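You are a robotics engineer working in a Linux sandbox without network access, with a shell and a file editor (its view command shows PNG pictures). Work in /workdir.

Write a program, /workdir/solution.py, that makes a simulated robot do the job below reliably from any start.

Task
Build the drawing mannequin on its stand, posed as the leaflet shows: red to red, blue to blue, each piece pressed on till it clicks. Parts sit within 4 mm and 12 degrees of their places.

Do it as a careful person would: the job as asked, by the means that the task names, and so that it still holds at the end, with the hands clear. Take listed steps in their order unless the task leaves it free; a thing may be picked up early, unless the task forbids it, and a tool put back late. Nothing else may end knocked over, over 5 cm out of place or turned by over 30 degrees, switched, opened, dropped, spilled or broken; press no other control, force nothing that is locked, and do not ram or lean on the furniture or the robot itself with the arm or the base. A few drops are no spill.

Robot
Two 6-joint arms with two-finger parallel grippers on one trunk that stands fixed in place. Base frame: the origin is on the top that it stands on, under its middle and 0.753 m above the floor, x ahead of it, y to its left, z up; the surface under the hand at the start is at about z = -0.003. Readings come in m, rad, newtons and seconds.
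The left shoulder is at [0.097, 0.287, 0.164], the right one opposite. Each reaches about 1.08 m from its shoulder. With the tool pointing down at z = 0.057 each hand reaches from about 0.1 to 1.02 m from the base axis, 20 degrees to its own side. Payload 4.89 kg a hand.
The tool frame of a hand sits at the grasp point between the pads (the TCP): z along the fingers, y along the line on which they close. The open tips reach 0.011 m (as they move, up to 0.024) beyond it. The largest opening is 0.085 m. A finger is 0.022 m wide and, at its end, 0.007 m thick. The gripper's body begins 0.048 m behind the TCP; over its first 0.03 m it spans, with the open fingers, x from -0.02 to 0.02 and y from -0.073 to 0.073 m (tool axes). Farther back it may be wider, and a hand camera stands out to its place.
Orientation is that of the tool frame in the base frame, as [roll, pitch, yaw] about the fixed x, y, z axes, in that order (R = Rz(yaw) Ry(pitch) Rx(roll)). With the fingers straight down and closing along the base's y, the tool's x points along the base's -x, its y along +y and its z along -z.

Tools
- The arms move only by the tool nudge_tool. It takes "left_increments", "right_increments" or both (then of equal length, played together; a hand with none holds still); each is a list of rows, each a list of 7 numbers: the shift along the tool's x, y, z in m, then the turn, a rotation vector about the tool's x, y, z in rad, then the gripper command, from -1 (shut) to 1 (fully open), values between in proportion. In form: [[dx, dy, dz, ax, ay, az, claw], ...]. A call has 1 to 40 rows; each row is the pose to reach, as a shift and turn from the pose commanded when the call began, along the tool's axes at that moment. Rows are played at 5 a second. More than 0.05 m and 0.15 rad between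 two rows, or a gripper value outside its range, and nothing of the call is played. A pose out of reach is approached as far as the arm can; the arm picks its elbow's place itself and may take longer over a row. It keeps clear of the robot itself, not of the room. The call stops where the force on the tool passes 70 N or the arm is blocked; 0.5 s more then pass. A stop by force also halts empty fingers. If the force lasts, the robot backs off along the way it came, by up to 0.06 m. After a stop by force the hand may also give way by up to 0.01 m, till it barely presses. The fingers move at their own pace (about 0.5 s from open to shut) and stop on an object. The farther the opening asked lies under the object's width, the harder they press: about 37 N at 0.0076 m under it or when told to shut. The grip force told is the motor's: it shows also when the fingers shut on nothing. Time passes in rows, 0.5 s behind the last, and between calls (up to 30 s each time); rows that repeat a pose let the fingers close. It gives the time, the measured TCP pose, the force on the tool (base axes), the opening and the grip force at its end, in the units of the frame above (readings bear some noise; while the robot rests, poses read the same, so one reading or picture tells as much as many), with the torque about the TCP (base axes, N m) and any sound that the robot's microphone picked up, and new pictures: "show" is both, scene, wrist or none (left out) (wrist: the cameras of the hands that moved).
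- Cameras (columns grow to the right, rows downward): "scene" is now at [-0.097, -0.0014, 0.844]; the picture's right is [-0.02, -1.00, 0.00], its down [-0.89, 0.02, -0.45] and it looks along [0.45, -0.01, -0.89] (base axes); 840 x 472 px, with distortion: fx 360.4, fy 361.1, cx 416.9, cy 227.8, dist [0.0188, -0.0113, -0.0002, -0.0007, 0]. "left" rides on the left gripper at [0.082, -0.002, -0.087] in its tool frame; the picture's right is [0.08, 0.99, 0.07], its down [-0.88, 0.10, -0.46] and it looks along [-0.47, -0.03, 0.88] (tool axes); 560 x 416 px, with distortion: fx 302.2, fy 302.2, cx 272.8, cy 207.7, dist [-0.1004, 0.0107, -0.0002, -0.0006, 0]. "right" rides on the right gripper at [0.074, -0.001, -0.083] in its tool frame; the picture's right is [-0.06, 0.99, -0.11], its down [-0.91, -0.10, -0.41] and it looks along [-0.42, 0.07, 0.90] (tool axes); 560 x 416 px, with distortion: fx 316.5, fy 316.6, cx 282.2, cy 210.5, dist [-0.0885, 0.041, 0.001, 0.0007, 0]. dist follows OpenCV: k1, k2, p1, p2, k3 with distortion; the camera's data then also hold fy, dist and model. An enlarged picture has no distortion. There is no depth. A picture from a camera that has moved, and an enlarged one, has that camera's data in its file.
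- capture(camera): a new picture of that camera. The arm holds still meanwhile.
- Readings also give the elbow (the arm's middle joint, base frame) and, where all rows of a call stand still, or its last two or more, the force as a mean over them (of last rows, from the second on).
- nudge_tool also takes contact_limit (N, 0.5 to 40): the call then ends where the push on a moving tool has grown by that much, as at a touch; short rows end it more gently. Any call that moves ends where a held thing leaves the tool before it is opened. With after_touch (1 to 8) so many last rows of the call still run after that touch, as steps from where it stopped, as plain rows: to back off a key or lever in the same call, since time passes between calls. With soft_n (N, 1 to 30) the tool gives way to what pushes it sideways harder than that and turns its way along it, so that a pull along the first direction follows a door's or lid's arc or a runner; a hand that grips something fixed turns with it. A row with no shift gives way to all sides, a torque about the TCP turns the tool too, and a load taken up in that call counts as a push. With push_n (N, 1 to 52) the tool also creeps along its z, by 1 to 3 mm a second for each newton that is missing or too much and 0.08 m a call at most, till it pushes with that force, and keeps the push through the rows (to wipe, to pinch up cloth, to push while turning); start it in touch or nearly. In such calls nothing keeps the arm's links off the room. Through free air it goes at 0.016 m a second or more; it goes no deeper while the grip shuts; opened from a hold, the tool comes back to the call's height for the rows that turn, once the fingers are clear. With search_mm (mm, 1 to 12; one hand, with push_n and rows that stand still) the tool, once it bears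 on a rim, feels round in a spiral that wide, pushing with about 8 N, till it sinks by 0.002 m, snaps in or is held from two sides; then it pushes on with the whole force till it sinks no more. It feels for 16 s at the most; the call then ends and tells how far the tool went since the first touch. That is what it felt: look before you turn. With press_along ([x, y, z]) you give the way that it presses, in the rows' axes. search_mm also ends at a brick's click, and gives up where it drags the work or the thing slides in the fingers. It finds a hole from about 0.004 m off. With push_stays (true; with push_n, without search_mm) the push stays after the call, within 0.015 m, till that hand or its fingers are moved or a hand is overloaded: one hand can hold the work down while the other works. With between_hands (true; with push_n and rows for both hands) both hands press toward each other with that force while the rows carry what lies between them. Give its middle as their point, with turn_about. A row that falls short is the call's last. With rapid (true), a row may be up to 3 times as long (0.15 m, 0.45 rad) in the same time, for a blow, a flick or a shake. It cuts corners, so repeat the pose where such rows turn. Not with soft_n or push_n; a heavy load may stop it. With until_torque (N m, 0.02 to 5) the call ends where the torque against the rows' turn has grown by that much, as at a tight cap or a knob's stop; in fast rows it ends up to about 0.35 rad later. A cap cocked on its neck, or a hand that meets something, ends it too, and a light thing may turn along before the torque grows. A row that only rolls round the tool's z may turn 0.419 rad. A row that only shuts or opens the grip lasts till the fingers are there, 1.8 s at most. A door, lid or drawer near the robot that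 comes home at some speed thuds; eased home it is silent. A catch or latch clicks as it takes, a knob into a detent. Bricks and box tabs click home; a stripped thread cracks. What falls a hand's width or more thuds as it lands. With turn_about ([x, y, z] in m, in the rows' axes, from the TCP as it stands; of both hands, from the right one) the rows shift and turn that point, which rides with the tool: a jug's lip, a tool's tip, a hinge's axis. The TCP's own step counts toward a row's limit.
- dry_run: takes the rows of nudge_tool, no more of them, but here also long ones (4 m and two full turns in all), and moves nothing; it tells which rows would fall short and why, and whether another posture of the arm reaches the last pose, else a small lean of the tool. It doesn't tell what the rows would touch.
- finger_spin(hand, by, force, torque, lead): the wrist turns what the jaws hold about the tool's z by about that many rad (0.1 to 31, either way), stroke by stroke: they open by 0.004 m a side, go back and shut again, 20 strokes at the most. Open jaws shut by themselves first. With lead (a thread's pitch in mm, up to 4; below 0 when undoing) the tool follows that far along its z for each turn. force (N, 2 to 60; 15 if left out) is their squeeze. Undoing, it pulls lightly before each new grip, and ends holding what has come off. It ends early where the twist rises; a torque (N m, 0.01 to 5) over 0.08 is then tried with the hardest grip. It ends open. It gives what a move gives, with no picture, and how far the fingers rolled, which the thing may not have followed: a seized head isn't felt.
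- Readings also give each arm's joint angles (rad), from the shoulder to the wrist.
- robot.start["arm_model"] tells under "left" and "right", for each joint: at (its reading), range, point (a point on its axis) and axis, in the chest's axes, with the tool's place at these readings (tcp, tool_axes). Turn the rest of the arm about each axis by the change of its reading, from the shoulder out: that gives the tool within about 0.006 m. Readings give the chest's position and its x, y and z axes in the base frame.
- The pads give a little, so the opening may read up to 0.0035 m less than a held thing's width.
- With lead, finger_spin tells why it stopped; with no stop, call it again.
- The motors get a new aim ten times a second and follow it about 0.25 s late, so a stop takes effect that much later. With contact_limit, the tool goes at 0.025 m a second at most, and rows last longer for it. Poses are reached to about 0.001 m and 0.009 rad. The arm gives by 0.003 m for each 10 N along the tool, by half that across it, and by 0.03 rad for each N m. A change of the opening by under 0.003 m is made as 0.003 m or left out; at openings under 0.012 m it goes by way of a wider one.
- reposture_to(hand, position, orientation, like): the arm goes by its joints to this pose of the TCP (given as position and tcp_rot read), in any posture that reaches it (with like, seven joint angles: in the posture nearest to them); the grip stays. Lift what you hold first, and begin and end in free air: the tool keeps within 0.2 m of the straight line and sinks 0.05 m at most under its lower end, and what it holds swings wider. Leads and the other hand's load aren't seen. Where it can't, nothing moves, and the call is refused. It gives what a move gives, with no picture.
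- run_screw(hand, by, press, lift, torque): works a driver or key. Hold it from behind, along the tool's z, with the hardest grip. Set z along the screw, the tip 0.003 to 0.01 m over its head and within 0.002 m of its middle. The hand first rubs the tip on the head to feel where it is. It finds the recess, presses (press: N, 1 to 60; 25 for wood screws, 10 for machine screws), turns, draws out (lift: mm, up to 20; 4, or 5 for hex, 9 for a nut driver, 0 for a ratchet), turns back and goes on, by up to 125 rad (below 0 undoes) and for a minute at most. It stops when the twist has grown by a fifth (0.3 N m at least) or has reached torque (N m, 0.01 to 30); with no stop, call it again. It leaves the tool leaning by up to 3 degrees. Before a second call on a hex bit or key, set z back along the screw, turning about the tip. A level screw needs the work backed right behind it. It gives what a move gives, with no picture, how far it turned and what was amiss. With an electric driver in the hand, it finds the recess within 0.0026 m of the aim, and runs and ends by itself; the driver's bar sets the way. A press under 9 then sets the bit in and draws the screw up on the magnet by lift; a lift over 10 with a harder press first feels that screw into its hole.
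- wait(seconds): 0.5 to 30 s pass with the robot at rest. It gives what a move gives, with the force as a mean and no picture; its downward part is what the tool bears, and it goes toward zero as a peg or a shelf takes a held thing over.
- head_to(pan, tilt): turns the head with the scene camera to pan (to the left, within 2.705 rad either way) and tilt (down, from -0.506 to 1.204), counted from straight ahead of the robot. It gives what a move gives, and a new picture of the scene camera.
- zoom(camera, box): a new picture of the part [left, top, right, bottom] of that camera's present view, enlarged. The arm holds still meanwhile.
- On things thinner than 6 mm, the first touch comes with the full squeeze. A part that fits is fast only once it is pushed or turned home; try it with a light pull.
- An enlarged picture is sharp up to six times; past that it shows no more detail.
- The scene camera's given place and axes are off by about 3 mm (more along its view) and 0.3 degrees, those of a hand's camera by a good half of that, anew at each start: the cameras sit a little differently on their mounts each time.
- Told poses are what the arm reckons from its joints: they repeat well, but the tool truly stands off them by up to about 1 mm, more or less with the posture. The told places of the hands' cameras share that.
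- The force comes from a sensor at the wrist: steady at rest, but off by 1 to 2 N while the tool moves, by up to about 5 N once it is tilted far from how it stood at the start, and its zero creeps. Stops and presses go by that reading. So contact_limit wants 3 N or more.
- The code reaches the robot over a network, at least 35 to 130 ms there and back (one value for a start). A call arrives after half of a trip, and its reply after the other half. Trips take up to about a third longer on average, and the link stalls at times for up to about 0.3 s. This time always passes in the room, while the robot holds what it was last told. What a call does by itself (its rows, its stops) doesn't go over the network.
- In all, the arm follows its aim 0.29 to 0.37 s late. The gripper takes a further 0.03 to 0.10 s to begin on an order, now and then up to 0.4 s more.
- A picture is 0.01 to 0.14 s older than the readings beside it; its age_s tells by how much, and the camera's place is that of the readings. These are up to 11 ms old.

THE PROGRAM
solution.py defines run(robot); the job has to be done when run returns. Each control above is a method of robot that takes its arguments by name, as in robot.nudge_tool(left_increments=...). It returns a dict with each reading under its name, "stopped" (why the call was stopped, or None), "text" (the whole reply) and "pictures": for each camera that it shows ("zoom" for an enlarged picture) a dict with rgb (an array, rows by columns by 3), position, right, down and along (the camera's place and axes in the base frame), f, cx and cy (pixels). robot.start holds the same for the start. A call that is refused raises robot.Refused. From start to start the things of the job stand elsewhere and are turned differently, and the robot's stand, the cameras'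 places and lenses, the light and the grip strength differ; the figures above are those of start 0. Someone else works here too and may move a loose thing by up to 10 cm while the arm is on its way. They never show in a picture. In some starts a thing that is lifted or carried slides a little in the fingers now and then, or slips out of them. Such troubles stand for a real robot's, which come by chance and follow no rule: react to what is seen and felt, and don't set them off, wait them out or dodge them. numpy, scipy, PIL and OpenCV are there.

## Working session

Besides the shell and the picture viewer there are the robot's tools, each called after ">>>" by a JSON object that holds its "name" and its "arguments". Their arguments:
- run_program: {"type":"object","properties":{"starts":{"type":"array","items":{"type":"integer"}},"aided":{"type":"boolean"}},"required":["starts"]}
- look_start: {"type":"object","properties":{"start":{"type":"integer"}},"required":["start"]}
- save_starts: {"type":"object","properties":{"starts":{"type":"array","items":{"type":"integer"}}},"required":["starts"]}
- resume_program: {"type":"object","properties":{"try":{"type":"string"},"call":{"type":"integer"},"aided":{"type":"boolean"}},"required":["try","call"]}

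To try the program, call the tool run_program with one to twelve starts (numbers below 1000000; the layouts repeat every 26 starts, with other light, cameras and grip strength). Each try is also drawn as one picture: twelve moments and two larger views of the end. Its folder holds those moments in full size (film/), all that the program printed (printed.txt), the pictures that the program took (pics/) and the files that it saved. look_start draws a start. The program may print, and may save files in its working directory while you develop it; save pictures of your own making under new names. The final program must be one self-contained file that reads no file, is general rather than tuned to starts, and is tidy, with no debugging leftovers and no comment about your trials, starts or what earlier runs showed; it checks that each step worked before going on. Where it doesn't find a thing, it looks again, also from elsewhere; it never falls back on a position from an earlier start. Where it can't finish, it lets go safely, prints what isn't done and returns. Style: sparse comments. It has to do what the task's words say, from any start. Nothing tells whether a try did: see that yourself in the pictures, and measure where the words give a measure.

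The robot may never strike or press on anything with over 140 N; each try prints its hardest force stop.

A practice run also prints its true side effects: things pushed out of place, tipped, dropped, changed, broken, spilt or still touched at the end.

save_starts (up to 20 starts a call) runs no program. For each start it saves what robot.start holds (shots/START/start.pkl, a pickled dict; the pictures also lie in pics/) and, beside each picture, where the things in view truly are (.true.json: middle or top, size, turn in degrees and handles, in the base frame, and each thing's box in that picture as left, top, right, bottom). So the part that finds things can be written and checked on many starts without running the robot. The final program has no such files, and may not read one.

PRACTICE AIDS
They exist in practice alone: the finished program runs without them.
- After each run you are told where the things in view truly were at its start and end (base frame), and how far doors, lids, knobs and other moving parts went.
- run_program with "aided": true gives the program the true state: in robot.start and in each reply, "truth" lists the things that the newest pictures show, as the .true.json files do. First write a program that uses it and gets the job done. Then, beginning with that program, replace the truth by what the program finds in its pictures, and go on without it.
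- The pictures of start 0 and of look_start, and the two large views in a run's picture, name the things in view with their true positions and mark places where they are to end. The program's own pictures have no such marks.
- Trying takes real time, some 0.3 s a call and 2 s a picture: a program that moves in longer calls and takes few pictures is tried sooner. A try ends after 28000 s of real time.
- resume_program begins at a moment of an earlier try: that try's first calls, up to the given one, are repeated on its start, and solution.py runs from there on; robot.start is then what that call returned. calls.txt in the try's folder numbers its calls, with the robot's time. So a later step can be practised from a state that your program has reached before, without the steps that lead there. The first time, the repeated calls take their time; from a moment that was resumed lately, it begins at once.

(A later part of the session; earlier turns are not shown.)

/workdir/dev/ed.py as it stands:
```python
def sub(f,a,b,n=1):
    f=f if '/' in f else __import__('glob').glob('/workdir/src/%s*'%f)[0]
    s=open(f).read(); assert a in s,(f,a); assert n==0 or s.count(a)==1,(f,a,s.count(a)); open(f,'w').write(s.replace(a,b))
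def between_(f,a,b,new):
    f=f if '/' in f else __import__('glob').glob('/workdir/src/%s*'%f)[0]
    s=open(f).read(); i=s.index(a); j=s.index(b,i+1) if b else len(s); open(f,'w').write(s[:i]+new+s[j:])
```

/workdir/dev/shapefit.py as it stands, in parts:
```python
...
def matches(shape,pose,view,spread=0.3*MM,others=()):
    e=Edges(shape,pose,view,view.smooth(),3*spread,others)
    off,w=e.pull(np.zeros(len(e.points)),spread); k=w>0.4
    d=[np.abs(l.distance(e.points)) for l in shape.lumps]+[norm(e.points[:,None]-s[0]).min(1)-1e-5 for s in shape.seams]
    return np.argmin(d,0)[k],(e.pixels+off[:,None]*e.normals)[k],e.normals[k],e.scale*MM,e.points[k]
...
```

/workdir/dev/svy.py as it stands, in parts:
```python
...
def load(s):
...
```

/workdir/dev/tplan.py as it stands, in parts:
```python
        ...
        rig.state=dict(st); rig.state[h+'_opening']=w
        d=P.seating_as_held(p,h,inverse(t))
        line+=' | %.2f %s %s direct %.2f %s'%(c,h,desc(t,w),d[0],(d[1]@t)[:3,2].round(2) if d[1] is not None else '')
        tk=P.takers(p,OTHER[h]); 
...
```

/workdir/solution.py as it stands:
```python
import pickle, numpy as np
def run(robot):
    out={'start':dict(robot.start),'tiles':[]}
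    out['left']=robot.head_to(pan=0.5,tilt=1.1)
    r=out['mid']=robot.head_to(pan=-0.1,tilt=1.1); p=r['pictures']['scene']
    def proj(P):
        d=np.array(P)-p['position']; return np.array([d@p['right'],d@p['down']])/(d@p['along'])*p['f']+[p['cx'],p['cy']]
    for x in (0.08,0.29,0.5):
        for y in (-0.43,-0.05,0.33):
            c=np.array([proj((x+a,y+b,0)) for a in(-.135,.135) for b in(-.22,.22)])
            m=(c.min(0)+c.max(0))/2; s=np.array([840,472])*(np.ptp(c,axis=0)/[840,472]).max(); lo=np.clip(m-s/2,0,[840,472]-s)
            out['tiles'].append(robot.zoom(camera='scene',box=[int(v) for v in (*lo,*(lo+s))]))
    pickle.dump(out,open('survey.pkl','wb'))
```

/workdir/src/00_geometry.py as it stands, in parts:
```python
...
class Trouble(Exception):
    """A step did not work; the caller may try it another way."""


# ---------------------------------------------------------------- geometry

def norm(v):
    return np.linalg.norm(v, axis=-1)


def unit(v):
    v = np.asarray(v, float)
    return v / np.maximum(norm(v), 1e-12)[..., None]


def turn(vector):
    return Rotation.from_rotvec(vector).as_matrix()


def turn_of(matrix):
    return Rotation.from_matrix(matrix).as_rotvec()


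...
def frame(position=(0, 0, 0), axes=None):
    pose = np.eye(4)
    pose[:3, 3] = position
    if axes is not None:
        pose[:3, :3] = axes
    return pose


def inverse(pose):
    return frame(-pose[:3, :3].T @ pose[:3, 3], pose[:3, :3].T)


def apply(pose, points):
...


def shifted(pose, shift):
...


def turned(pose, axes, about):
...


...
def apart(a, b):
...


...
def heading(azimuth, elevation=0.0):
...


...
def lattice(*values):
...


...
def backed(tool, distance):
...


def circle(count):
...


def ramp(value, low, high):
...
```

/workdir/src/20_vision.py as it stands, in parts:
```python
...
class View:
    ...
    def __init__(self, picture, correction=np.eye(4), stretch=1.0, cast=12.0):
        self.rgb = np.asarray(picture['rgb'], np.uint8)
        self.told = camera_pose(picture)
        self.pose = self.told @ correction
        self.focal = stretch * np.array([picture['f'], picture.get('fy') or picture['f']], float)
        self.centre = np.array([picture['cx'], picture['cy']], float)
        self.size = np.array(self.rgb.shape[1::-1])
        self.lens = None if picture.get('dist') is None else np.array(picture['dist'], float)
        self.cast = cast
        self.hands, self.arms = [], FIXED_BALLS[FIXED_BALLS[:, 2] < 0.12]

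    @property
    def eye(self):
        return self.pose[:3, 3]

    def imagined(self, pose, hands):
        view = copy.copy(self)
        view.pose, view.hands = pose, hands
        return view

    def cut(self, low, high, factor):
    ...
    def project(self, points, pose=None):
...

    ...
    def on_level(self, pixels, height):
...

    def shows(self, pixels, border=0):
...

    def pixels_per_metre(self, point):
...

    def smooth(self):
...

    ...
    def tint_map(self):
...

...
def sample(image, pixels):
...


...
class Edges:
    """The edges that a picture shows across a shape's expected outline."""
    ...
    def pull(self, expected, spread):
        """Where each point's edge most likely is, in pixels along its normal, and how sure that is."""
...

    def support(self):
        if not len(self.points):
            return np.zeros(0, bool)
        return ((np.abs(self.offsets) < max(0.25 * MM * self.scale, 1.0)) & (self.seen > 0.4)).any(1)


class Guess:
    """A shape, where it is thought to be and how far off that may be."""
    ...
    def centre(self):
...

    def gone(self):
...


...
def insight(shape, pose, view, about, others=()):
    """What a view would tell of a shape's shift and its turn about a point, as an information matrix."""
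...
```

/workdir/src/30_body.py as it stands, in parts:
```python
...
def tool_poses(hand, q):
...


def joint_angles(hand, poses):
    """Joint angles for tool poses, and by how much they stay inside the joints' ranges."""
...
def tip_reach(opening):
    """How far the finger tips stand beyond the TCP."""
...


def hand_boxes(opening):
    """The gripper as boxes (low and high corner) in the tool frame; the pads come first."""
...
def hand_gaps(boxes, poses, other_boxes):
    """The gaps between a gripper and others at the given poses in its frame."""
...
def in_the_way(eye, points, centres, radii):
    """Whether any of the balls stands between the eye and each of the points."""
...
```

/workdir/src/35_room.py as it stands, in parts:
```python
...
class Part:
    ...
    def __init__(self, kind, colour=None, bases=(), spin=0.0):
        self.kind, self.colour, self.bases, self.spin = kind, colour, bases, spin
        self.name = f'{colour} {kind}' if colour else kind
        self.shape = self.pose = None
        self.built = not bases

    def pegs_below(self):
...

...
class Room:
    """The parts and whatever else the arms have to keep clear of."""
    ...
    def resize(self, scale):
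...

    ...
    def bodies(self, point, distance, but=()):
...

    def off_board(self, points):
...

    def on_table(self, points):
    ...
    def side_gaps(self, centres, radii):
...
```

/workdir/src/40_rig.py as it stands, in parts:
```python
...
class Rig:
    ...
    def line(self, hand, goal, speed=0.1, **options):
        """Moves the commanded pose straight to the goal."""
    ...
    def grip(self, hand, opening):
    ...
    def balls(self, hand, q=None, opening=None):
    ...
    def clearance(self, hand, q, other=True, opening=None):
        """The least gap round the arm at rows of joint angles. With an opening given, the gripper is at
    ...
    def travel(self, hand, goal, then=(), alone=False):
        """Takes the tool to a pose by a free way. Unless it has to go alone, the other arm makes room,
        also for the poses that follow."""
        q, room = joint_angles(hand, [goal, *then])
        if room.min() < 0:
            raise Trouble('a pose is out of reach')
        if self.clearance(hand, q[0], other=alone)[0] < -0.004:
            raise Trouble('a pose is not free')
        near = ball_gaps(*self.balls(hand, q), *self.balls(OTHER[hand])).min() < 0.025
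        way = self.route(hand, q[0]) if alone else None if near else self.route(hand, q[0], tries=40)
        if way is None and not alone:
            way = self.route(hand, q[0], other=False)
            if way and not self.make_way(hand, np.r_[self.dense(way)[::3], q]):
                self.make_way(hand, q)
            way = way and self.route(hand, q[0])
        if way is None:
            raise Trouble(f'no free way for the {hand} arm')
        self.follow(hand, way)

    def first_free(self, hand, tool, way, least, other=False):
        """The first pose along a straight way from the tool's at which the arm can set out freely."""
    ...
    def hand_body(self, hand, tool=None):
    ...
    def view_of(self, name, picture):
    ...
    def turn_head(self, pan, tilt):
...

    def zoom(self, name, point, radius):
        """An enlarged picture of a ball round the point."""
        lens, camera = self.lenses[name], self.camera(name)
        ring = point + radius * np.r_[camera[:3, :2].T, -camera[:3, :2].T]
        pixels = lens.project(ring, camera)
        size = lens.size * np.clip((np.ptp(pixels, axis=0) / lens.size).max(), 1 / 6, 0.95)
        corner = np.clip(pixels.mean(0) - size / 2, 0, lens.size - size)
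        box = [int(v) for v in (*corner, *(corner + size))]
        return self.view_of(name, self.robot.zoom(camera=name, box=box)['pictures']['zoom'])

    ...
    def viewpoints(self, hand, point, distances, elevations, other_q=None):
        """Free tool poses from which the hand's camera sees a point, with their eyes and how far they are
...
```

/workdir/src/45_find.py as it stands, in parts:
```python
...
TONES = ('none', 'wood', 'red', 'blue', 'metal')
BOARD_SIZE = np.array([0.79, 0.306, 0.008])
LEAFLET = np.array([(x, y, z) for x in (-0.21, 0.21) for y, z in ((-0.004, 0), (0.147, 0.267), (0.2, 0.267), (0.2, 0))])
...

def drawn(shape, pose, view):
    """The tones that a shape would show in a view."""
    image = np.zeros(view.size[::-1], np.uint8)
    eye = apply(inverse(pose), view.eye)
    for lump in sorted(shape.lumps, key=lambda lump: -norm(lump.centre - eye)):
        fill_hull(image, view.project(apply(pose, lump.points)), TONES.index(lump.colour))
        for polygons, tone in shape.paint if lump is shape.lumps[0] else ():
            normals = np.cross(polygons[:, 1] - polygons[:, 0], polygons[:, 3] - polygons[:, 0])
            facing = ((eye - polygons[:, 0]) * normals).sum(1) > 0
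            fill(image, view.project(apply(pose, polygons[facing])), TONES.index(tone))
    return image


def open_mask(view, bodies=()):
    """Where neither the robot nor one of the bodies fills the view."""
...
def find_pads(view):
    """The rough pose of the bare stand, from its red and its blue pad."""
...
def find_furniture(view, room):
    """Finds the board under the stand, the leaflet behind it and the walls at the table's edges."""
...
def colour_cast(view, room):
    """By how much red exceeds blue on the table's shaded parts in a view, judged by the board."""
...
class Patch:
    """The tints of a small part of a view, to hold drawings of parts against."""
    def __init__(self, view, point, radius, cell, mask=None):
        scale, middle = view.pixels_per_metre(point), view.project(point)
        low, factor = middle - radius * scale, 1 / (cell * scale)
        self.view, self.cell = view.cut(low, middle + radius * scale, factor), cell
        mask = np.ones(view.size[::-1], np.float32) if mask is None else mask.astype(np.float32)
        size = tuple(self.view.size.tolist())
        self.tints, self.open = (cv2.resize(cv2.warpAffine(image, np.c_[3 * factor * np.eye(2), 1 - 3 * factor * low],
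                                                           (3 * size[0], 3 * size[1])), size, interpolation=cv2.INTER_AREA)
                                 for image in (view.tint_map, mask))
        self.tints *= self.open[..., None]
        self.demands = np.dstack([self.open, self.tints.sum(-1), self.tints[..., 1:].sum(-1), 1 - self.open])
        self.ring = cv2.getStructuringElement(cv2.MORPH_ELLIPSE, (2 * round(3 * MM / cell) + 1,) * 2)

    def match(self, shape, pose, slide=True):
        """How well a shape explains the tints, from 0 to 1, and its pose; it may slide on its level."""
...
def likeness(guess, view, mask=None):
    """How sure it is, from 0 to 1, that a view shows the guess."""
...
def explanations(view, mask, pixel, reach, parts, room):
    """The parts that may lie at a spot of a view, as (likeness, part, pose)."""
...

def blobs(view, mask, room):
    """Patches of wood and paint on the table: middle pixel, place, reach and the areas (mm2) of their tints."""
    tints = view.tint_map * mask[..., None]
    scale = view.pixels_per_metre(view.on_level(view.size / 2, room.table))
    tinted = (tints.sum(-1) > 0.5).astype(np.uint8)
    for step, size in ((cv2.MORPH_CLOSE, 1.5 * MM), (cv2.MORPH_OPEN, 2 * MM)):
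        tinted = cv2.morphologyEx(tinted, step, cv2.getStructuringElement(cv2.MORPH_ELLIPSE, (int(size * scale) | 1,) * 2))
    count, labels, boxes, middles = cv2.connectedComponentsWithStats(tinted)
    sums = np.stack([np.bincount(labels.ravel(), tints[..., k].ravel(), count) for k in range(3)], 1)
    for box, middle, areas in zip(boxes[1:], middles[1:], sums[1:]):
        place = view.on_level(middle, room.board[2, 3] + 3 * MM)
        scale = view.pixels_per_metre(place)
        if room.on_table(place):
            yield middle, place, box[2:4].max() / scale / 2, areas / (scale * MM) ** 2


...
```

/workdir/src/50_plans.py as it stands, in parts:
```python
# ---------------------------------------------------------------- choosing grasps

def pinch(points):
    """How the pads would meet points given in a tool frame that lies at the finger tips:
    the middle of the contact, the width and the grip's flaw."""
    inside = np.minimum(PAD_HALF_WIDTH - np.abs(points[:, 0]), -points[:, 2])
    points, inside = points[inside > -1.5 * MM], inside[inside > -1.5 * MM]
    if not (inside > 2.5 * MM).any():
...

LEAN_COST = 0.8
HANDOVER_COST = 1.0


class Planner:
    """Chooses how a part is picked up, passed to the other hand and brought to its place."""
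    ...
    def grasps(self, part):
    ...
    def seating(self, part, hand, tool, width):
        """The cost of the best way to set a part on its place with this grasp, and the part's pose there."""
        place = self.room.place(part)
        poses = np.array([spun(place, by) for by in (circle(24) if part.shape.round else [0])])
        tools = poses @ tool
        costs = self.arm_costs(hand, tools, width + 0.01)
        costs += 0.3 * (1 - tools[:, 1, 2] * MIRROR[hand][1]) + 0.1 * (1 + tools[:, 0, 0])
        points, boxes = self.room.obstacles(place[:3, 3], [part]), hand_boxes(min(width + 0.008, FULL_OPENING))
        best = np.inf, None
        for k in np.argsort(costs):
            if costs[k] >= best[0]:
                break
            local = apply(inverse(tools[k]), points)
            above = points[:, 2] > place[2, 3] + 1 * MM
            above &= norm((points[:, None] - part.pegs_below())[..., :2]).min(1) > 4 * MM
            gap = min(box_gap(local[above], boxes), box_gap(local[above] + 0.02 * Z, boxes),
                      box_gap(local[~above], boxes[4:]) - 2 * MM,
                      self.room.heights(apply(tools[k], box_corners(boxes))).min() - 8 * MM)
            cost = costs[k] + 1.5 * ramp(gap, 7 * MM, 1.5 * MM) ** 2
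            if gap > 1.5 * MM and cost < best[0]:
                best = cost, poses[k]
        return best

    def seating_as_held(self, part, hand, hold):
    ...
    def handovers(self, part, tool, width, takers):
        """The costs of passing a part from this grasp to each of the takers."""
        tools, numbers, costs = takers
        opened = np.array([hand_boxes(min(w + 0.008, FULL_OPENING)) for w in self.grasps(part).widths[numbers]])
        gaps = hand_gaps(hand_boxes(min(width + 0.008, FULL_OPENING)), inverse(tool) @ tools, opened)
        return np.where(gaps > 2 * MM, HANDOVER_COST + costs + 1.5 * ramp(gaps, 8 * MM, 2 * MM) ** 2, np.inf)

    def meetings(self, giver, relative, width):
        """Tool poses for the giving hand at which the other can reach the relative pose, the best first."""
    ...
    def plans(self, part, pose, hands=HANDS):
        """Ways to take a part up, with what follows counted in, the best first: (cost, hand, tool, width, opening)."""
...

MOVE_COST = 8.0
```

```bash
cd /workdir && python3 - <<'E'
exec(open('dev/ed.py').read())
sub('35',"        self.built = not bases\n","        self.built, self.sure = not bases, 0.0\n")
between_('45','def blobs(',None,'''def blobs(view, mask, room, thinnest):
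    """Patches of wood and paint on the table: middle pixel, place, reach and the areas (mm2) of their tints."""
    tints = view.tint_map * mask[..., None]
    scale = view.pixels_per_metre(view.on_level(view.size / 2, room.table))
    tinted = (tints.sum(-1) > 0.5).astype(np.uint8)
    for step, size in ((cv2.MORPH_CLOSE, thinnest / 2), (cv2.MORPH_OPEN, thinnest)):
        tinted = cv2.morphologyEx(tinted, step, disc(size * scale))
    count, labels, boxes, middles = cv2.connectedComponentsWithStats(tinted)
    sums = np.stack([np.bincount(labels.ravel(), tints[..., k].ravel(), count) for k in range(3)], 1)
    for box, middle, areas in zip(boxes[1:], middles[1:], sums[1:]):
        place = view.on_level(middle, room.board[2, 3] + 3 * MM)
        scale = view.pixels_per_metre(place)
        if room.on_table(place):
            yield middle, place, box[2:4].max() / scale / 2, areas / (scale * MM) ** 2


def refind(shape, pose, view, mask=None, shift=(4 * MM, 4 * MM, 1.5 * MM), tilt=0.2):
    """A guess fitted to a view, for a shape that lies within about a centimetre of the pose."""
    patch = Patch(view, apply(pose, shape.centre), 1.2 * shape.radius + 0.012, 1.0 * shape.spacing, mask)
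    guess = Guess(shape, patch.match(shape, pose)[1], shift, tilt)
    fit([guess], [view], 2 * shape.spacing, 0.01 * MM)
    return guess


def sightings(view, mask, parts, room):
    """Which of the parts a view shows, as (likeness, part, pose), and the mask without them."""
    found, parts, mask = [], list(parts), mask.copy()

    def accept(options, least):
        count = len(found)
        for score, part, pose in sorted(options, key=lambda item: -item[0] - 2 * item[1].shape.radius):
            cover = drawn(part.shape, pose, view) > 0
            if score > least and part in parts and cover.any() and mask[cover].mean() > 0.5:
                found.append((score, part, pose))
                parts.remove(part)
                mask[cv2.dilate(cover.astype(np.uint8), disc(7)) > 0] = 0
        return len(found) > count

    expected = []
    for part in parts:
        if part.pose is not None and view.shows(view.project(part.centre)):
            guess = refind(part.shape, part.pose, view, mask)
            expected.append((likeness(guess, view, mask), part, guess.pose))
    accept(expected, SURE)
    for _ in range(3):
        options = list(expected)
        for pixel, place, reach, (wood, red, blue) in blobs(view, mask, room, 6 * MM):
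            paint = {'red': red, 'blue': blue, None: np.inf}
            likely = [part for part in parts if paint[part.colour] > 8
                      and wood + red + blue > 0.4 * (part.shape.radius / MM) ** 2]
            if wood > 70 and reach < 0.09 and likely and view.shows(pixel, 0.018 * view.pixels_per_metre(place)):
                options += explanations(view, mask, pixel, reach, likely, room)
        if not accept(options, 0.62):
            break
    return found, mask


''')
sub('45',"def drawn(","""def disc(width):
    return cv2.getStructuringElement(cv2.MORPH_ELLIPSE, (int(width) | 1,) * 2)


def drawn(""")
sub('45',"cv2.getStructuringElement(cv2.MORPH_ELLIPSE, (2 * round(3 * MM / cell) + 1,) * 2)","disc(2 * round(3 * MM / cell))")
sub('45',"BOARD_SIZE = ","SURE = 0.84\nBOARD_SIZE = ")
sub('40','''    def zoom(self''','''    def capture(self, name):
        return self.view_of(name, self.robot.capture(camera=name)['pictures'][name])

    def zoom(self''')
sub('20','''    def support(self):''','''    def matches(self):
        """The points whose edges are clear, where those lie in the picture, and their normals."""
        offsets, keep = self.pull(np.zeros(len(self.points)), 0.3 * MM)[0], self.support()
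        return self.points[keep], (self.pixels + offsets[:, None] * self.normals)[keep], self.normals[keep]

    def support(self):''')
E
cat > src/60_scout.py <<'E'
# ---------------------------------------------------------------- looking round

def adjust(shots, pose):
    """From (hand number, view, matches) of the stand: its pose, by what factor it is larger than its shape,
    and how each hand's camera sits and magnifies, against what is told of it."""
    def small(values):
        return frame(values[:3], turn(values[3:6]))

    def unpack(values):
        values = values * spreads
        return pose @ small(values), 1 + values[6], values[7:27].reshape(2, 10), values[27:].reshape(-1, 3)

    def misses(values):
        stand, size, cameras, shifts = unpack(values)
        rows = [values]
        for (k, view, (points, pixels, normals)), shift in zip(shots, shifts):
            seen = view.project(apply(stand, points * size) + cameras[k, 7:] + shift, view.told @ small(cameras[k]))
            seen = view.centre + (seen - view.centre) * (1 + cameras[k, 6]) / view.stretch
            rows.append(np.arcsinh(((seen - pixels) * normals).sum(1)))
        return np.concatenate(rows)

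    camera = [2.5 * MM] * 3 + [0.006] * 3 + [0.007] + [0.6 * MM] * 3
    spreads = np.array([0.02] * 3 + [0.002, 0.002, 0.1, 0.04] + 2 * camera + [0.25 * MM] * 3 * len(shots))
    stand, size, cameras, _ = unpack(least_squares(misses, 0 * spreads, max_nfev=60).x)
    return stand, size, [(small(camera), 1 + camera[6]) for camera in cameras]


class Scout:
    """Looks for the things of the job and measures where they are."""

    def __init__(self, rig, room):
        self.rig, self.room = rig, room

    def look_from(self, hand, tools, costs, alone=False):
        for k in np.argsort(costs)[:6]:
            try:
                return self.rig.travel(hand, tools[k], alone=alone)
            except NoWay:
                continue
        raise NoWay(f'the {hand} camera gets no view')

    def look_anew(self, hand, point, distances, elevations, earlier):
        """Takes a hand's camera to where it sees a point otherwise than the earlier views did."""
        tools, eyes, costs = self.rig.viewpoints(hand, point, distances, elevations)
        sameness = np.zeros(len(tools))
        for view in earlier:
            sameness = np.maximum(sameness, ramp(norm(unit(eyes - point) - unit(view.eye - point)), 0.85, 0))
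        self.look_from(hand, tools, costs + 5 * sameness + 9 * ramp(tools[:, 2, 3] - self.room.table, 0.08, 0.06))

    # ---- at the outset

    def find_stand(self):
        rig, room, stand = self.rig, self.room, self.room.stand
        for _ in range(4):
            view = rig.turn_head(-0.1, 1.1)
            stand.pose = find_pads(view)
            if stand.pose is not None:
                find_furniture(view, room)
                rig.cast['scene'] = colour_cast(view, room)
                close = rig.zoom('scene', stand.centre, 0.09)
                stand.pose = refind(stand.shape, stand.pose, close, tilt=0.003).pose
                return view, close
            for hand, aside in zip(HANDS, (0.02, -0.08)):
                rig.line(hand, shifted(rig.aim[hand], (0, aside, 0.05)))
        raise Trouble('the stand is not to be seen')

    def calibrate(self):
        """Measures the stand, the kit's size and the hands' cameras from views all round."""
        rig, room, stand, views = self.rig, self.room, self.room.stand, {hand: [] for hand in HANDS}
        for hand in HANDS:
            for k, distance in enumerate((0.26, 0.19, 0.32, 0.19, 0.3, 0.2, 0.22)):
                aim = stand.centre + 0.7 * (distance - 0.18) * heading(2.4 * k) * (k > 0)
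                self.look_anew(hand, aim, [distance], (35, 50, 70), views[hand])
                view = rig.zoom(hand, stand.centre, 0.075)
                rig.cast[hand] = view.cast = colour_cast(view, room) if k == 0 else view.cast
                views[hand].append(view)
        for slack in (0.012, 0.002):
            shots = []
            for k, hand in enumerate(HANDS):
                for view in views[hand]:
                    view.correct(rig.correction[hand], rig.stretch[hand])
                    guess = refind(stand.shape, stand.pose, view, shift=slack, tilt=0.01)
                    if guess.support > 0.5:
                        shots.append((k, view, guess.edges[0].matches()))
            if min(np.bincount([shot[0] for shot in shots] + [0, 1])) < 4:
                raise Trouble('the stand cannot be measured')
            stand.pose, size, cameras = adjust(shots, stand.pose)
            room.resize(room.scale * size)
            for hand, camera in zip(HANDS, cameras):
                rig.correction[hand], rig.stretch[hand] = camera

    def set_up(self):
        rig, room, stand = self.rig, self.room, self.room.stand
        wide, close = self.find_stand()
        self.calibrate()
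        seen = refind(stand.shape, stand.pose, close, tilt=0.003)
        rig.correction['scene'] = frame((stand.centre - seen.centre) @ close.pose[:3, :3])
        wide.correct(rig.correction['scene'], 1.0)
        find_furniture(wide, room)
        self.search(room.parts[1:], thorough=False)

    # ---- loose parts

    def open_table(self, view):
        built = [(part.shape.lumps, part.pose) for part in self.room.parts if part.built]
        return cv2.erode(open_mask(view, [([self.room.leaflet], np.eye(4)), *built]), disc(3))

    def study(self, view):
        """Notes where a view shows loose parts. Gives those parts and the pins beside them."""
        room, seen = self.room, []
        found, rest = sightings(view, self.open_table(view), [part for part in room.parts if not part.built], room)
        for score, part, pose in found:
            stays = part.pose is not None and norm(apply(pose, part.shape.centre) - part.centre) < 0.015
            if score > min(part.sure, 0.7 if stays else SURE):
                part.pose, part.sure = pose, score
                seen.append(part)
        pins = [place for _, place, reach, areas in blobs(view, rest, room, 2.5 * MM)
                if areas[0] > 7 and reach < 6 * MM and room.off_board(place) < -3 * MM]
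        return seen, np.reshape(pins, (-1, 3))

    def sweep(self, name, done):
        """Enlarges and studies what a camera shows on the table, the unexpected first. Gives its whole view."""
        wide, studied = self.rig.capture(name), []
        spots = [place for _, place, _, areas in blobs(wide, self.open_table(wide), self.room, 6 * MM) if areas[0] > 60]
        for spot in sorted(spots, key=lambda spot: max([0] + [part.sure for part in self.room.near(spot, -5 * MM)])):
            if done():
                break
            if not any(view.shows(view.project(spot), 0.04 * view.pixels_per_metre(spot)) for view in studied):
                studied.append(self.rig.zoom(name, spot, 0.08))
                self.study(studied[-1])
        return wide

    def uncover(self, hand, spots):
        """Rests an arm where it hides the fewest of the spots from the head."""
        rig = self.rig
        rests = rig.rests(hand)
        centres, radii = rig.balls(hand, rests)
        hides = np.array([in_the_way(rig.camera('scene')[:3, 3], spots, row, radii).mean() for row in centres])
        hides += rig.clearance(hand, rests) < rig.MARGIN
        self.look_from(hand, tool_poses(hand, rests), hides + 0.03 * np.arange(len(rests)) / len(rests), alone=True)

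    def search(self, parts, thorough=True):
        """Looks for parts with the head's camera and then, where that cannot see, with those of the hands."""
        rig, room = self.rig, self.room
        unseen = lattice(np.arange(-0.04, 0.7, 0.03), np.arange(-0.75, 0.65, 0.03), [room.table + 0.015])
        unseen = unseen[room.on_table(unseen) & (room.side_gaps(unseen[:, None], np.zeros(1)) > 0.01)]

        def done():
            return all(part.sure > 0.8 for part in parts)

        for count in range(24 if thorough else 2):
            name = 'scene' if count < 3 else HANDS[count % 2]
            try:
                if name == 'scene':
                    for hand in HANDS:
                        self.uncover(hand, unseen)
                else:
                    crowd = (norm(unseen[:, None] - unseen) < 0.1).sum(1) * rig.random.uniform(0.3, 1, len(unseen))
                    self.look_anew(name, unseen[crowd.argmax()], (0.25, 0.33), (45, 60, 80), [])
            except NoWay:
                pass
            wide = self.sweep(name, done)
            clear = cv2.distanceTransform(np.pad(self.open_table(wide)[1:-1, 1:-1], 1), cv2.DIST_L2, 3)
            margins = sample(clear, wide.project(unseen)[None])[0] * norm(unseen - wide.eye) / wide.focal[0]
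            unseen = unseen[(margins < 0.02) | (unit(wide.eye - unseen)[:, 2] < 0.5)]
            if done() or not len(unseen):
                break

    def measure(self, part, hand):
        """Looks at a loose part from two sides and gives the views."""
        rig, room, views = self.rig, self.room, []
        room.pins = np.zeros((0, 3))
        missed = []
        while len(views) < 2:
            self.look_anew(hand, part.centre, (0.18, 0.24), (40, 55, 70), views + missed)
            view = rig.zoom(hand, part.centre, part.shape.radius + 0.04)
            before = part.centre
            seen, pins = self.study(view)
            room.pins = np.r_[room.pins, pins]
            if part in seen and norm(part.centre - before) < 0.012:
                views.append(view)
                continue
            missed.append(view)
            if len(missed) == 2:
                part.sure *= part in seen
                raise Trouble(f'the {part.name} is not where it was')
        self.refine(part, views)
        return views

    def refine(self, part, views):
        """Fits a loose part and its neighbours to views, as the last of them shows them."""
        near = [part] + [other for other in self.room.near(part.centre, 0.035, [part]) if not other.built]
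        guesses = [Guess(other.shape, other.pose, 3 * MM) for other in near]
        fit(guesses, views, 1.5 * MM, np.r_[np.full(len(views) - 1, 0.4 * MM), 0.05 * MM],
            self.room.bodies(part.centre, 0.1, near))
        if guesses[0].support < 0.45 or guesses[0].edges[-1].support().mean() < 0.4:
            raise Trouble(f'the {part.name} does not lie as it did')
        for other, guess in zip(near, guesses):
            if guess.support > 0.45:
                other.pose = guess.pose

    # ---- parts in the hand

    def watch(self, observer, things, point, holder_q):
        """Takes the free hand's camera to where it best adds to what the other sees of (shape, pose) things."""
        rig, holder = self.rig, OTHER[observer]
        tools, eyes, efforts = rig.viewpoints(observer, point, (0.16, 0.21, 0.28), (0, 14, 28, 42), holder_q)
        tool = tool_poses(holder, holder_q[0])[0]
        hands = [rig.hand_body(holder, tool)]

        def insights(view):
            screens = self.room.bodies(point, 0.08) + [(things[0][0].lumps, things[0][1])]
            return [insight(shape, pose, view, point, [body for body in screens if body[0] is not shape.lumps])
                    for shape, pose in things]

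        belief = np.diag(1 / np.array([2 * MM] * 3 + [0.05] * 3) ** 2)
        own = insights(rig.lenses[holder].imagined(rig.camera(holder, tool), hands))
        order = np.argsort(efforts + 4 * norm(eyes - point))
        order = order[np.unique(unit(eyes[order] - point).round(2), axis=0, return_index=True)[1]]
        costs = []
        for k in order:
            more = insights(rig.lenses[observer].imagined(rig.camera(observer, tools[k]), hands))
            doubt = sum(np.diag(np.linalg.inv(belief + a + b))[:5] @ [1, 1, 0.3, 1e-4, 1e-4] for a, b in zip(own, more))
            costs.append(np.log(doubt) + 0.25 * efforts[k] + 4 * norm(eyes[k] - point))
        self.look_from(observer, tools[order], costs, alone=True)


E
python3 - <<'E'
exec(open('/workdir/dev/ed.py').read())
sub('00','''may try it another way."""
''','''may try it another way."""


class NoWay(Trouble):
    """A move was not begun."""
''')
for t in ("a pose is out of reach'","a pose is not free'"): sub('40',"Trouble('"+t,"NoWay('"+t)
sub('40',"Trouble(f'no free way","NoWay(f'no free way")
sub('20','''        self.pose = self.told @ correction
        self.focal = stretch * np.array([picture['f'], picture.get('fy') or picture['f']], float)
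''','''        self.told_focal = np.array([picture['f'], picture.get('fy') or picture['f']], float)
        self.correct(correction, stretch)
''')
sub('20','''    @property
    def eye''','''    def correct(self, correction, stretch):
        self.pose, self.stretch, self.focal = self.told @ correction, stretch, self.told_focal * stretch

    @property
    def eye''')
E
cat runs/008_start0/calls.txt | head -5; python3 - <<'E'
import pickle
D=pickle.load(open('/workdir/runs/012_start1/survey.pkl','rb'))
print(D['mid'].keys()); print(D['mid']['text'][:900]); p=D['tiles'][0]['pictures']['zoom']; print({k:v for k,v in p.items() if k!='rgb'}); p=D['mid']['pictures']['scene']; print({k:v for k,v in p.items() if k!='rgb'})
E
```

```text
1 5.1 s nudge_tool
2 6.9 s nudge_tool
3 7.0 s zoom
4 12.0 s nudge_tool
5 17.1 s nudge_tool
dict_keys(['stopped', 'text', 'clock', 'left_position', 'left_tcp_rot', 'left_force', 'left_torque', 'left_opening', 'left_finger_force', 'left_joint angles', 'left_elbow', 'right_position', 'right_tcp_rot', 'right_force', 'right_torque', 'right_opening', 'right_finger_force', 'right_joint angles', 'right_elbow', 'chest position', 'chest axes', 'head pan, tilt', 'truth', 'pictures'])
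clock: 3.2
left_position: [0.6008, 0.3945, 0.2745]
left_tcp_rot: [3.141, 0.0, 3.141]
left_force: [-0.1, -0.2, 0.6]
left_torque: [0.02, -0.01, -0.01]
left_opening: 0.0853
left_finger_force: 0.1
left_joint angles: [-0.202, 0.093, 0.0, 1.66, 1.751, 1.571, -0.202]
left_elbow: [0.0999, 0.4209, 0.5869]
right_position: [0.5488, -0.1159, 0.3169]
right_tcp_rot: [3.142, 0.0, 3.141]
right_force: [-0.4, 0.2, 0.1]
right_torque: [-0.04, -0.05, 0.0]
right_opening: 0.0853
right_finger_force: 0.0
right_joint angles: [0.321, 0.162, 0.0, 1.47, 1.632, 1.571, 0.321]
right_elbow: [0.123, -0.392, 0.5829]
chest position: [0.0, -0.0001, 0.164]
chest axes: [[1.0, 0.0, 0.0], [0.0, 1.0, 0.0], [0.0, 0.0, 1.0]]
head pan, tilt: [-0.099, 1.101]
{'position': array([-0.0972, -0.0063,  0.8441]), 'right': array([-0.0994, -0.995 ,  0.    ]), 'down': array([-0.887 ,  0.0886, -0.4531]), 'along': array([ 0.4509, -0.045 , -0.8914]), 'f': 1302.8, 'cx': -205.3, 'cy': -66.1, 'age_s': 0.025}
{'position': array([-0.0972, -0.0063,  0.8441]), 'right': array([-0.0993, -0.9951,  0.    ]), 'down': array([-0.887 ,  0.0885, -0.4531]), 'along': array([ 0.4509, -0.045 , -0.8914]), 'f': 315.3, 'cx': 423.2, 'cy': 234.9, 'fy': 314.5, 'dist': array([ 0.0275,  0.0207, -0.0013,  0.0002,  0.    ]), 'model': 'radial', 'age_s': 0.049}
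```

```bash
cd /workdir && cat > src/70_job.py <<'E'
# ---------------------------------------------------------------- the job

class Job:
    def __init__(self, robot):
        self.room = Room()
        self.rig = Rig(robot, self.room)
        self.scout, self.planner = Scout(self.rig, self.room), Planner(self.rig, self.room)
        self.holder = self.hold = None

    # ---- holding

    def note_hold(self, part, hand, hold):
        """Notes which hand holds the part, if any, and the part's pose in that tool's frame."""
        self.holder, self.hold = hand, hold
        self.rig.load = {name: np.zeros((0, 4)) for name in HANDS}
        if hand:
            part.pose, part.sure = None, 0.0
            self.rig.load[hand] = np.c_[apply(hold, part.shape.balls[:, :3]), part.shape.balls[:, 3]]

    def held_pose(self):
        return self.rig.pose(self.holder) @ self.hold

    def held_guess(self, part, swing=0.0):
        tool = self.rig.pose(self.holder)
        pads = apply(tool, (tip_reach(self.rig.opening(self.holder)) - 5 * MM) * Z)
        guess = Guess(part.shape, turned(self.held_pose(), turn(swing * tool[:3, 1]), pads), 3 * MM, 0.3, 0.3)
        closing = np.outer(tool[:3, 1], tool[:3, 1])
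        guess.belief += block_diag(closing / (1 * MM) ** 2, (np.eye(3) - closing) / 0.04 ** 2)
        return guess

    def check_hold(self, part):
        """Sees how the part sits in the fingers."""
        rig, hand, best = self.rig, self.holder, None
        if rig.opening(hand) < 4 * MM:
            raise Trouble(f'the {part.name} is not in the hand')
        view = rig.zoom(hand, apply(self.held_pose(), part.shape.centre), part.shape.radius + 5 * MM)
        for swing in (0, 0.3, -0.3, 0.6, -0.6, 0.9, -0.9, 1.3, -1.3):
            guess = self.held_guess(part, swing)
            fit([guess], [view], 2.5 * MM, 0.01 * MM)
            best = guess if best is None or guess.support > best.support + 0.05 else best
            if best.support > 0.6:
                break
        if best.support > 0.35:
            self.note_hold(part, hand, inverse(rig.pose(hand)) @ best.pose)
        return best.support > 0.35

    def move(self, hand, goal, speed=0.1, **options):
        stopped = self.rig.reach(hand, goal, speed, **options)
        if stopped:
            raise Trouble(f'the {hand} arm {stopped}')

    def close_in(self, hand, tool):
        """Brings the open fingers round a part, and back if they meet something on the way."""
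        rig, start = self.rig, self.rig.pose(hand)
        if rig.reach(hand, tool, 0.025, contact_limit=6):
            if apart(rig.pose(hand), tool)[0] > 2.5 * MM:
                rig.reach(hand, start)
                raise Trouble(f'the {hand} fingers met something')
            touch = rig.pose(hand)
            rig.reach(hand, backed(touch, 5 * MM))
            rig.reach(hand, backed(touch, 1.2 * MM))

    def let_go(self, hand):
        self.rig.grip(hand, min(self.rig.opening(hand) + RELEASE, FULL_OPENING))

    def withdraw(self, hand, way=None):
        tool = self.rig.pose(hand)
        self.move(hand, self.rig.first_free(hand, tool, -tool[:3, 2] if way is None else way, 0.04, True), 0.08)

    # ---- picking up

    def pick(self, part):
        rig = self.rig
        if part.sure < 0.7:
            self.scout.search([part])
        if part.sure == 0:
            raise Trouble(f'the {part.name} is not to be found')
        plan = next(self.planner.plans(part, part.pose), None)
        views = self.scout.measure(part, plan[1] if plan else HANDS[int(part.centre[1] < 0)])
        for _, hand, tool, width, opening in itertools.islice(self.planner.plans(part, part.pose), 10):
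            rig.grip(hand, opening)
            try:
                rig.travel(hand, rig.first_free(hand, tool, -tool[:3, 2], 0.04), [tool])
                break
            except NoWay:
                continue
        else:
            raise Trouble(f'the {part.name} cannot be gripped where it lies')
        grasp = inverse(part.pose) @ tool
        rear = apply(inverse(grasp), part.shape.points)[:, 2].min()
        self.move(hand, backed(tool, tip_reach(opening) - rear + 0.01))
        self.scout.refine(part, views + [rig.zoom(hand, part.centre, part.shape.radius + 0.01)])
        self.close_in(hand, part.pose @ grasp)
        rig.grip(hand, 0)
        if abs(rig.opening(hand) - width) > 3 * MM:
            rig.grip(hand, max(opening, min(rig.opening(hand) + RELEASE, FULL_OPENING)))
            self.withdraw(hand)
            raise Trouble(f'the fingers missed the {part.name}')
        hold = inverse(rig.pose(hand)) @ part.pose
        self.note_hold(part, hand, shifted(hold, -(hold @ grasp)[1, 3] * Y))
        self.withdraw(hand, Z)

    # ---- from hand to hand

    def hand_over(self, part, tool, width):
        """Passes the part to the other hand, which takes it with the given grasp."""
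        rig, giver, taker = self.rig, self.holder, OTHER[self.holder]
        relative = self.hold @ tool
        rig.grip(taker, min(width + 0.008, FULL_OPENING))
        for meeting in itertools.islice(self.planner.meetings(giver, relative, width), 0, 24, 4):
            try:
                rig.travel(giver, meeting)
                rig.travel(taker, rig.first_free(taker, meeting @ relative, -(meeting @ relative)[:3, 2], 0.04, True),
                           alone=True)
                break
            except NoWay:
                continue
        else:
            raise NoWay('the hands cannot meet')
        rear = apply(inverse(tool), part.shape.points)[:, 2].min()
        self.move(taker, backed(meeting @ relative, tip_reach(width) - rear + 0.012))
        self.check_hold(part)
        guess = self.held_guess(part)
        views = [rig.zoom(hand, guess.centre, part.shape.radius + 5 * MM) for hand in (giver, taker)]
        fit([guess], views, 2 * MM, np.array([0.6, 0.05]) * MM)
        distance, swing = apart(guess.pose @ tool, meeting @ relative)
        if guess.support < 0.4 or distance > 4 * MM or swing > 0.12:
            self.withdraw(taker)
            raise Trouble(f'the {part.name} has slid in the fingers')
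        self.close_in(taker, guess.pose @ tool)
        hold = inverse(rig.pose(taker)) @ guess.pose
        rig.grip(taker, 0)
        if abs(rig.opening(taker) - width) > 3 * MM:
            rig.grip(taker, min(max(width, rig.opening(taker)) + RELEASE, FULL_OPENING))
            self.withdraw(taker)
            raise Trouble(f'the {taker} fingers missed the {part.name}')
        self.note_hold(part, taker, shifted(hold, -(hold @ tool)[1, 3] * Y))
        self.let_go(giver)
        self.withdraw(giver)

    # ---- pressing on

    def sight(self, part):
        """Measures the held part and the pegs under it with both hands' cameras."""
        rig, hand = self.rig, self.holder
        bases = list(dict.fromkeys(base for base, _ in part.bases))
        guesses = [self.held_guess(part)] + [Guess(base.shape, base.pose, 1.5 * MM, 0.01, 0.03) for base in bases]
        middle = (guesses[0].centre + 2 * part.pegs_below().mean(0)) / 3
        views = [rig.zoom(name, middle, 0.045) for name in (hand, OTHER[hand])]
        fit(guesses, views, 2 * MM, np.array([0.01, 0.8]) * MM, self.room.bodies(middle, 0.1, bases))
        if min(guess.support for guess in guesses) < 0.35:
            raise Trouble(f'the {part.name} and its peg are not seen as expected')
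        self.note_hold(part, hand, inverse(rig.pose(hand)) @ guesses[0].pose)
        for base, guess in zip(bases, guesses[1:]):
            base.pose = guess.pose

    def seat(self, part, pose):
        rig, room, hand = self.rig, self.room, self.holder
        spin = inverse(room.place(part)) @ pose

        def tool_at(height):
            return shifted(room.place(part) @ spin @ inverse(self.hold), height * Z)

        hover = 0.013
        rig.travel(hand, rig.first_free(hand, tool_at(0), Z, 0.035), [tool_at(0)])
        q = joint_angles(hand, [tool_at(hover), tool_at(0), rig.pose(hand), backed(tool_at(0), 0.06)])[0]
        rig.grip(OTHER[hand], FULL_OPENING)
        self.scout.watch(OTHER[hand], [(part.shape, shifted(pose, hover * Z)), (part.bases[0][0].shape, part.bases[0][0].pose)],
                         pose[:3, 3] + hover * Z, q)
        self.check_hold(part)
        self.move(hand, tool_at(hover + 8 * MM), 0.06)
        self.sight(part)
        self.move(hand, tool_at(hover), 0.04)
        self.sight(part)
        self.press(part, tool_at)
        part.pose, part.built = room.place(part) @ spin, True
        self.note_hold(part, None, None)
        self.let_go(hand)
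        self.withdraw(hand)

    def press(self, part, tool_at):
        rig, hand = self.rig, self.holder
        free, goal = rig.force(hand), tool_at(0)
        give = goal[:3, :3] @ np.diag([0.15, 0.15, 0.3]) @ goal[:3, :3].T * MM
        rig.reach(hand, goal, 0.01, contact_limit=5)
        for _ in range(16):
            if 'click' in rig.state['text'].lower():
                break
            force = rig.force(hand) - free
            if force[2] > 50:
                rig.reach(hand, tool_at(0.02), 0.03)
                raise Trouble(f'the {part.name} does not click')
            rig.line(hand, shifted(rig.aim[hand], give @ (force * [0.7, 0.7, 0] - 8 * Z)), 0.01)
        force = rig.force(hand) - free
        rig.line(hand, shifted(rig.aim[hand], give @ force), 0.02)

    # ---- the whole

    def bring(self, part):
        """Takes the held part a step nearer to its place."""
        hand, planner = self.holder, self.planner
        self.check_hold(part)
        cost, pose = planner.seating_as_held(part, hand, self.hold)
        takers = planner.takers(part, OTHER[hand])
        costs = planner.handovers(part, inverse(self.hold), self.rig.opening(hand), takers) if takers else []
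        for k in np.argsort(costs)[:8]:
            if costs[k] + 0.7 < cost:
                try:
                    return self.hand_over(part, takers[0][k], planner.grasps(part).widths[takers[1][k]])
                except NoWay:
                    continue
        if pose is None:
            raise Trouble(f'the {part.name} cannot be set on as it is held')
        self.seat(part, pose)

    def build(self):
        self.scout.set_up()
        for part in self.room.parts[1:]:
            self.pick(part)
            while not part.built:
                self.bring(part)


def run(robot):
    Job(robot).build()
E
python3 - <<'E'
exec(open('/workdir/dev/ed.py').read())
sub('50',"\n\nMOVE_COST = 8.0\n","\n\n")
sub('50',"LEAN_COST = 0.8\nHANDOVER_COST = 1.0\n\n\n","")
sub('50',"choosing grasps\n\n","choosing grasps\n\nLEAN_COST, HANDOVER_COST, MOVE_COST = 0.8, 1.0, 8.0\nRELEASE = 5 * MM\n\n\n")
sub('50',"[part]), hand_boxes(min(width + 0.008, FULL_OPENING))","[part]), hand_boxes(min(width + RELEASE, FULL_OPENING))")
sub('50',"gaps = hand_gaps(hand_boxes(min(width + 0.008, FULL_OPENING))","gaps = hand_gaps(hand_boxes(min(width + RELEASE, FULL_OPENING))")
sub('50',"cost = costs[k] + 1.5 * ramp(gap, 7 * MM, 1.5 * MM) ** 2\n            if gap > 1.5 * MM","cost = costs[k] + 1.5 * ramp(gap, 6 * MM, 0.7 * MM) ** 2\n            if gap > 0.7 * MM")
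E
cat > dev/patch.py <<'E'


# ======== development patch
import time as _time, pickle as _pickle, traceback as _tb
np.set_printoptions(precision=3, suppress=True, linewidth=200)
_LOG = open('log.txt', 'w'); _S = dict(n=0, pic=0, depth=0, clock=0, job=None, ctx=[])
def _log(*a):
    print('%4d %6.1f %s' % (_S['n'], _S['clock'], ' ' * _S['depth']) + ' '.join(str(x) for x in a), file=_LOG, flush=True)
def _v(a, k=1, d=1): return '[' + ' '.join('%.*f' % (d, x * k) for x in np.ravel(a)) + ']'
def _p(P): return _v(P[:3, 3], 1000) + ' z' + _v(P[:3, 2], 1, 3) + ' x' + _v(P[:3, 0], 1, 2)
class _Robot:
    def __init__(s, r): s.r = r; s.start = r.start; s.Refused = r.Refused
    def __getattr__(s, n):
        def f(**k):
            out = getattr(s.r, n)(**k); _S['n'] += 1; _S['clock'] = out.get('clock', _S['clock'])
            if n not in ('zoom', 'capture'):
                extra = [l for l in out['text'].split('\n') if not l.startswith(('clock', 'left_', 'right_', 'chest', 'head pan')) and l.strip()]
                if extra: _log('TEXT', extra)
            return out
        return f
def _draw(view, edges):
    im = view.rgb.copy()
    for e in edges:
        for p, s in zip(e.pixels, e.support()):
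            cv2.circle(im, tuple(np.round(p * 16).astype(int).tolist()), 14, (0, 255, 0) if s else (255, 0, 255), -1, cv2.LINE_AA, 4)
    return im
def _save(name, ims):
    _S['pic'] += 1; f = '%03d_%s.jpg' % (_S['pic'], name.replace(' ', '_'))
    cv2.imwrite(f, np.concatenate([cv2.resize(i, (i.shape[1] * 416 // i.shape[0], 416)) for i in ims], 1)[..., ::-1], [1, 85]); return f
_fit = fit
def fit(guesses, views, *a, **k):
    out = _fit(guesses, views, *a, **k); c = _S['ctx'][-1] if _S['ctx'] else ''
    if c not in ('study', 'calibrate'):
        f = _save(c + '_' + guesses[0].shape.kind, [_draw(v, [g.edges[j] for g in guesses]) for j, v in enumerate(views)]) if _PICS else ''
        _log('fit', f, 'shifts', _v(out, 1000))
        for g in guesses: _log('    ', g.shape.kind, 'sup', ' '.join('%d/%d' % (e.support().sum(), len(e.points)) for e in g.edges), 'gone', _v(g.gone()[:3], 1000), _v(g.gone()[3:], 57.3), _p(g.pose))
    return out
def _wrap(cls, name, after=None, quiet=False):
    fn = getattr(cls, name, None)
    if fn is None: return
    def w(self, *a, **k):
        if not quiet: _log(name, *[x.name if isinstance(x, Part) else x for x in a if isinstance(x, (Part, str))], 'cpu %.0f' % _time.process_time())
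        _S['depth'] += 1; _S['ctx'].append(name)
        try:
            out = fn(self, *a, **k)
            if after: after(self, out, *a, **k)
            return out
        except Trouble as t:
            if not getattr(t, 'told', 0): _log('TROUBLE' if type(t) is Trouble else 'noway', name, t); t.told = 1
            raise
        finally: _S['depth'] -= 1; _S['ctx'].pop()
    setattr(cls, name, w)
def _played(rig, out, hand, poses, opening=None, **k):
    if 'follow' in _S['ctx'] and not out: return
    P = rig.pose(hand)
    _log(hand[0].upper(), 'at', _v(P[:3, 3], 1000), 'off', _v(P[:3, 3] - poses[-1][:3, 3], 1000), _v(turn_of(P[:3, :3] @ poses[-1][:3, :3].T), 57.3), 'F', _v(rig.force(hand)), 'T', _v(rig.state[hand + '_torque'], 1, 2), 'open %.1f' % (rig.opening(hand) * 1000), k or '', 'STOP' if out else '')
_wrap(Rig, 'play', _played, True); _wrap(Rig, 'follow', lambda r, o, h, w: _log('went', h, len(w), _p(r.pose(h))), True); _wrap(Rig, 'travel', None, True)
def _studied(sc, out, view, *a, **k):
    f = _save('study', [_draw(view, [Edges(p.shape, p.pose, view, view.smooth(), 0.5 * MM, ()) for p in out[0]]), (view.tint_map[..., [1, 0, 2]] * 255 * (0.4 + 0.6 * sc.open_table(view)[..., None])).astype(np.uint8)]) if _PICS else ''
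    _log('saw', f, ['%s %.2f' % (p.name, p.sure) for p in out[0]], 'pins', len(out[1]))
_wrap(Scout, 'study', _studied, True)
_wrap(Scout, 'calibrate', lambda s, o: _log('scale %.4f' % s.room.scale, _p(s.room.stand.pose), {h: (_v(s.rig.correction[h][:3, 3], 1000), _v(turn_of(s.rig.correction[h][:3, :3]), 57.3, 2), '%.4f' % s.rig.stretch[h], '%.0f' % s.rig.cast[h]) for h in HANDS}))
_wrap(Scout, 'search', lambda s, o, *a, **k: _log('missing', [p.name for p in s.room.parts if not p.built and p.sure < 0.8]))
for _n in ('find_stand', 'set_up', 'sweep', 'measure', 'refine', 'watch', 'check_figure', 'find_figure'): _wrap(Scout, _n)
for _n in ('pick', 'check_hold', 'hand_over', 'sight', 'seat', 'press', 'bring', 'put_down', 'recover', 'finish', 'tug', 'inspect'): _wrap(Job, _n)
_wrap(Planner, 'seating_as_held', lambda s, o, part, hand, hold: _log('direct %.2f' % o[0], 'grasp', _p(inverse(hold) @ frame(tip_reach(s.rig.opening(hand)) * Z))), True)
_plans = Planner.plans
def _plans2(self, part, pose, *a, **k):
    for pl in _plans(self, part, pose, *a, **k):
        _log('plan %.2f' % pl[0], pl[1], 'tool z', _v(pl[2][:3, 2], 1, 2), 'grasp', _p(inverse(pose) @ pl[2] @ frame(tip_reach(pl[3]) * Z)), 'w %.1f %.1f' % (pl[3] * 1000, pl[4] * 1000)); yield pl
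Planner.plans = _plans2
_init = Job.__init__
def _init2(self, r): _S['job'] = self; _init(self, r)
Job.__init__ = _init2
_run = run
def run(robot):
    try: _run(_Robot(robot))
    except Exception: _log(_tb.format_exc()); print(_tb.format_exc()[-300:])
    print('built', sum(p.built for p in _S['job'].room.parts[1:]), 'cpu %.0f' % _time.process_time())
E
cat > dev/mk.sh <<'E'
#!/bin/bash
# usage: mk.sh [final | pics | nopics] [extra file]
cd /workdir; cat src/*.py > solution.py
if [ "$1" != final ]; then [ "$1" = nopics ] && echo "_PICS=False" >> solution.py || echo "_PICS=True" >> solution.py; cat dev/patch.py $2 >> solution.py; fi
python3 -c "compile(open('solution.py').read(),'s','exec')"
E
chmod +x dev/mk.sh; dev/mk.sh pics
```

```text
(no output)
```

>>> {"name": "run_program", "arguments": {"starts": [0], "aided": true}}

```text
start 0: the program ran to its end; ended at 217 s after 112 calls; force stops 0; side effects: mq red foot is still touched; picture: runs/013_start0/film.png
truly, at the start (base frame, m): red-ringed foot middle [0.204, 0.144, 0.015], turned 136.0 degrees; blue-ringed foot middle [0.328, -0.406, 0.015], turned -21.0 degrees; red-ringed shin middle [0.478, -0.04, 0.014], turned 69.0 degrees; blue-ringed shin middle [0.264, 0.243, 0.014], turned -33.0 degrees; red-ringed thigh middle [0.376, -0.184, 0.015], turned -86.0 degrees; blue-ringed thigh middle [0.409, 0.25, 0.015], turned 135.0 degrees; hip block middle [0.238, 0.055, 0.022], turned -96.0 degrees; waist ball middle [0.324, -0.13, 0.017], turned -83.0 degrees; chest block middle [0.521, -0.36, 0.012], turned -54.0 degrees; neck piece middle [0.344, 0.227, 0.012], turned 99.0 degrees; wooden head middle [0.383, 0.296, 0.017], turned -11.0 degrees; red-ringed arm middle [0.193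, -0.215, 0.012], turned -18.0 degrees; blue-ringed arm middle [0.207, -0.283, 0.012], turned -18.0 degrees; red-ringed forearm middle [0.462, 0.137, 0.012], turned 165.0 degrees; blue-ringed forearm middle [0.176, 0.267, 0.012], turned 172.0 degrees; mannequin leaflet middle [0.624, -0.032, 0.129], turned -87.0 degrees
truly, at the end (base frame, m): red-ringed foot middle [0.333, -0.012, 0.037], turned -87.0 degrees; blue-ringed foot middle [0.328, -0.406, 0.015], turned -21.0 degrees; red-ringed shin middle [0.478, -0.04, 0.014], turned 69.0 degrees; blue-ringed shin middle [0.264, 0.243, 0.014], turned -33.0 degrees; red-ringed thigh middle [0.376, -0.184, 0.015], turned -86.0 degrees; blue-ringed thigh middle [0.409, 0.25, 0.015], turned 135.0 degrees; hip block middle [0.238, 0.055, 0.022], turned -96.0 degrees; waist ball middle [0.324, -0.13, 0.017], turned -83.0 degrees; neck piece middle [0.344, 0.227, 0.012], turned 99.0 degrees; wooden head middle [0.383, 0.295, 0.017], turned -11.0 degrees; red-ringed arm middle [0.193, -0.215, 0.012], turned -17.0 degrees; blue-ringed arm middle [0.207, -0.283, 0.012], turned -18.0 degrees; red-ringed forearm middle [0.462, 0.137, 0.012], turned 165.0 degrees; blue-ringed forearm middle [0.176, 0.267, 0.012], turned 172.0 degrees; weighted stand middle [0.346, -0.028, 0.018], turned -86.0 degrees; mannequin parts board middle [0.333, -0.03, 0.004], turned -87.0 degrees
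lution.py", line 1946, in seat
    self.press(part, tool_at)
    ~~~~~~~~~~^^^^^^^^^^^^^^^
  File "solution.py", line 2042, in w
    out = fn(self, *a, **k)
  File "solution.py", line 1963, in press
    raise Trouble(f'the {part.name} does not click')
<run_path>.Trouble: the red foot does not click

built 0 cpu 55
```

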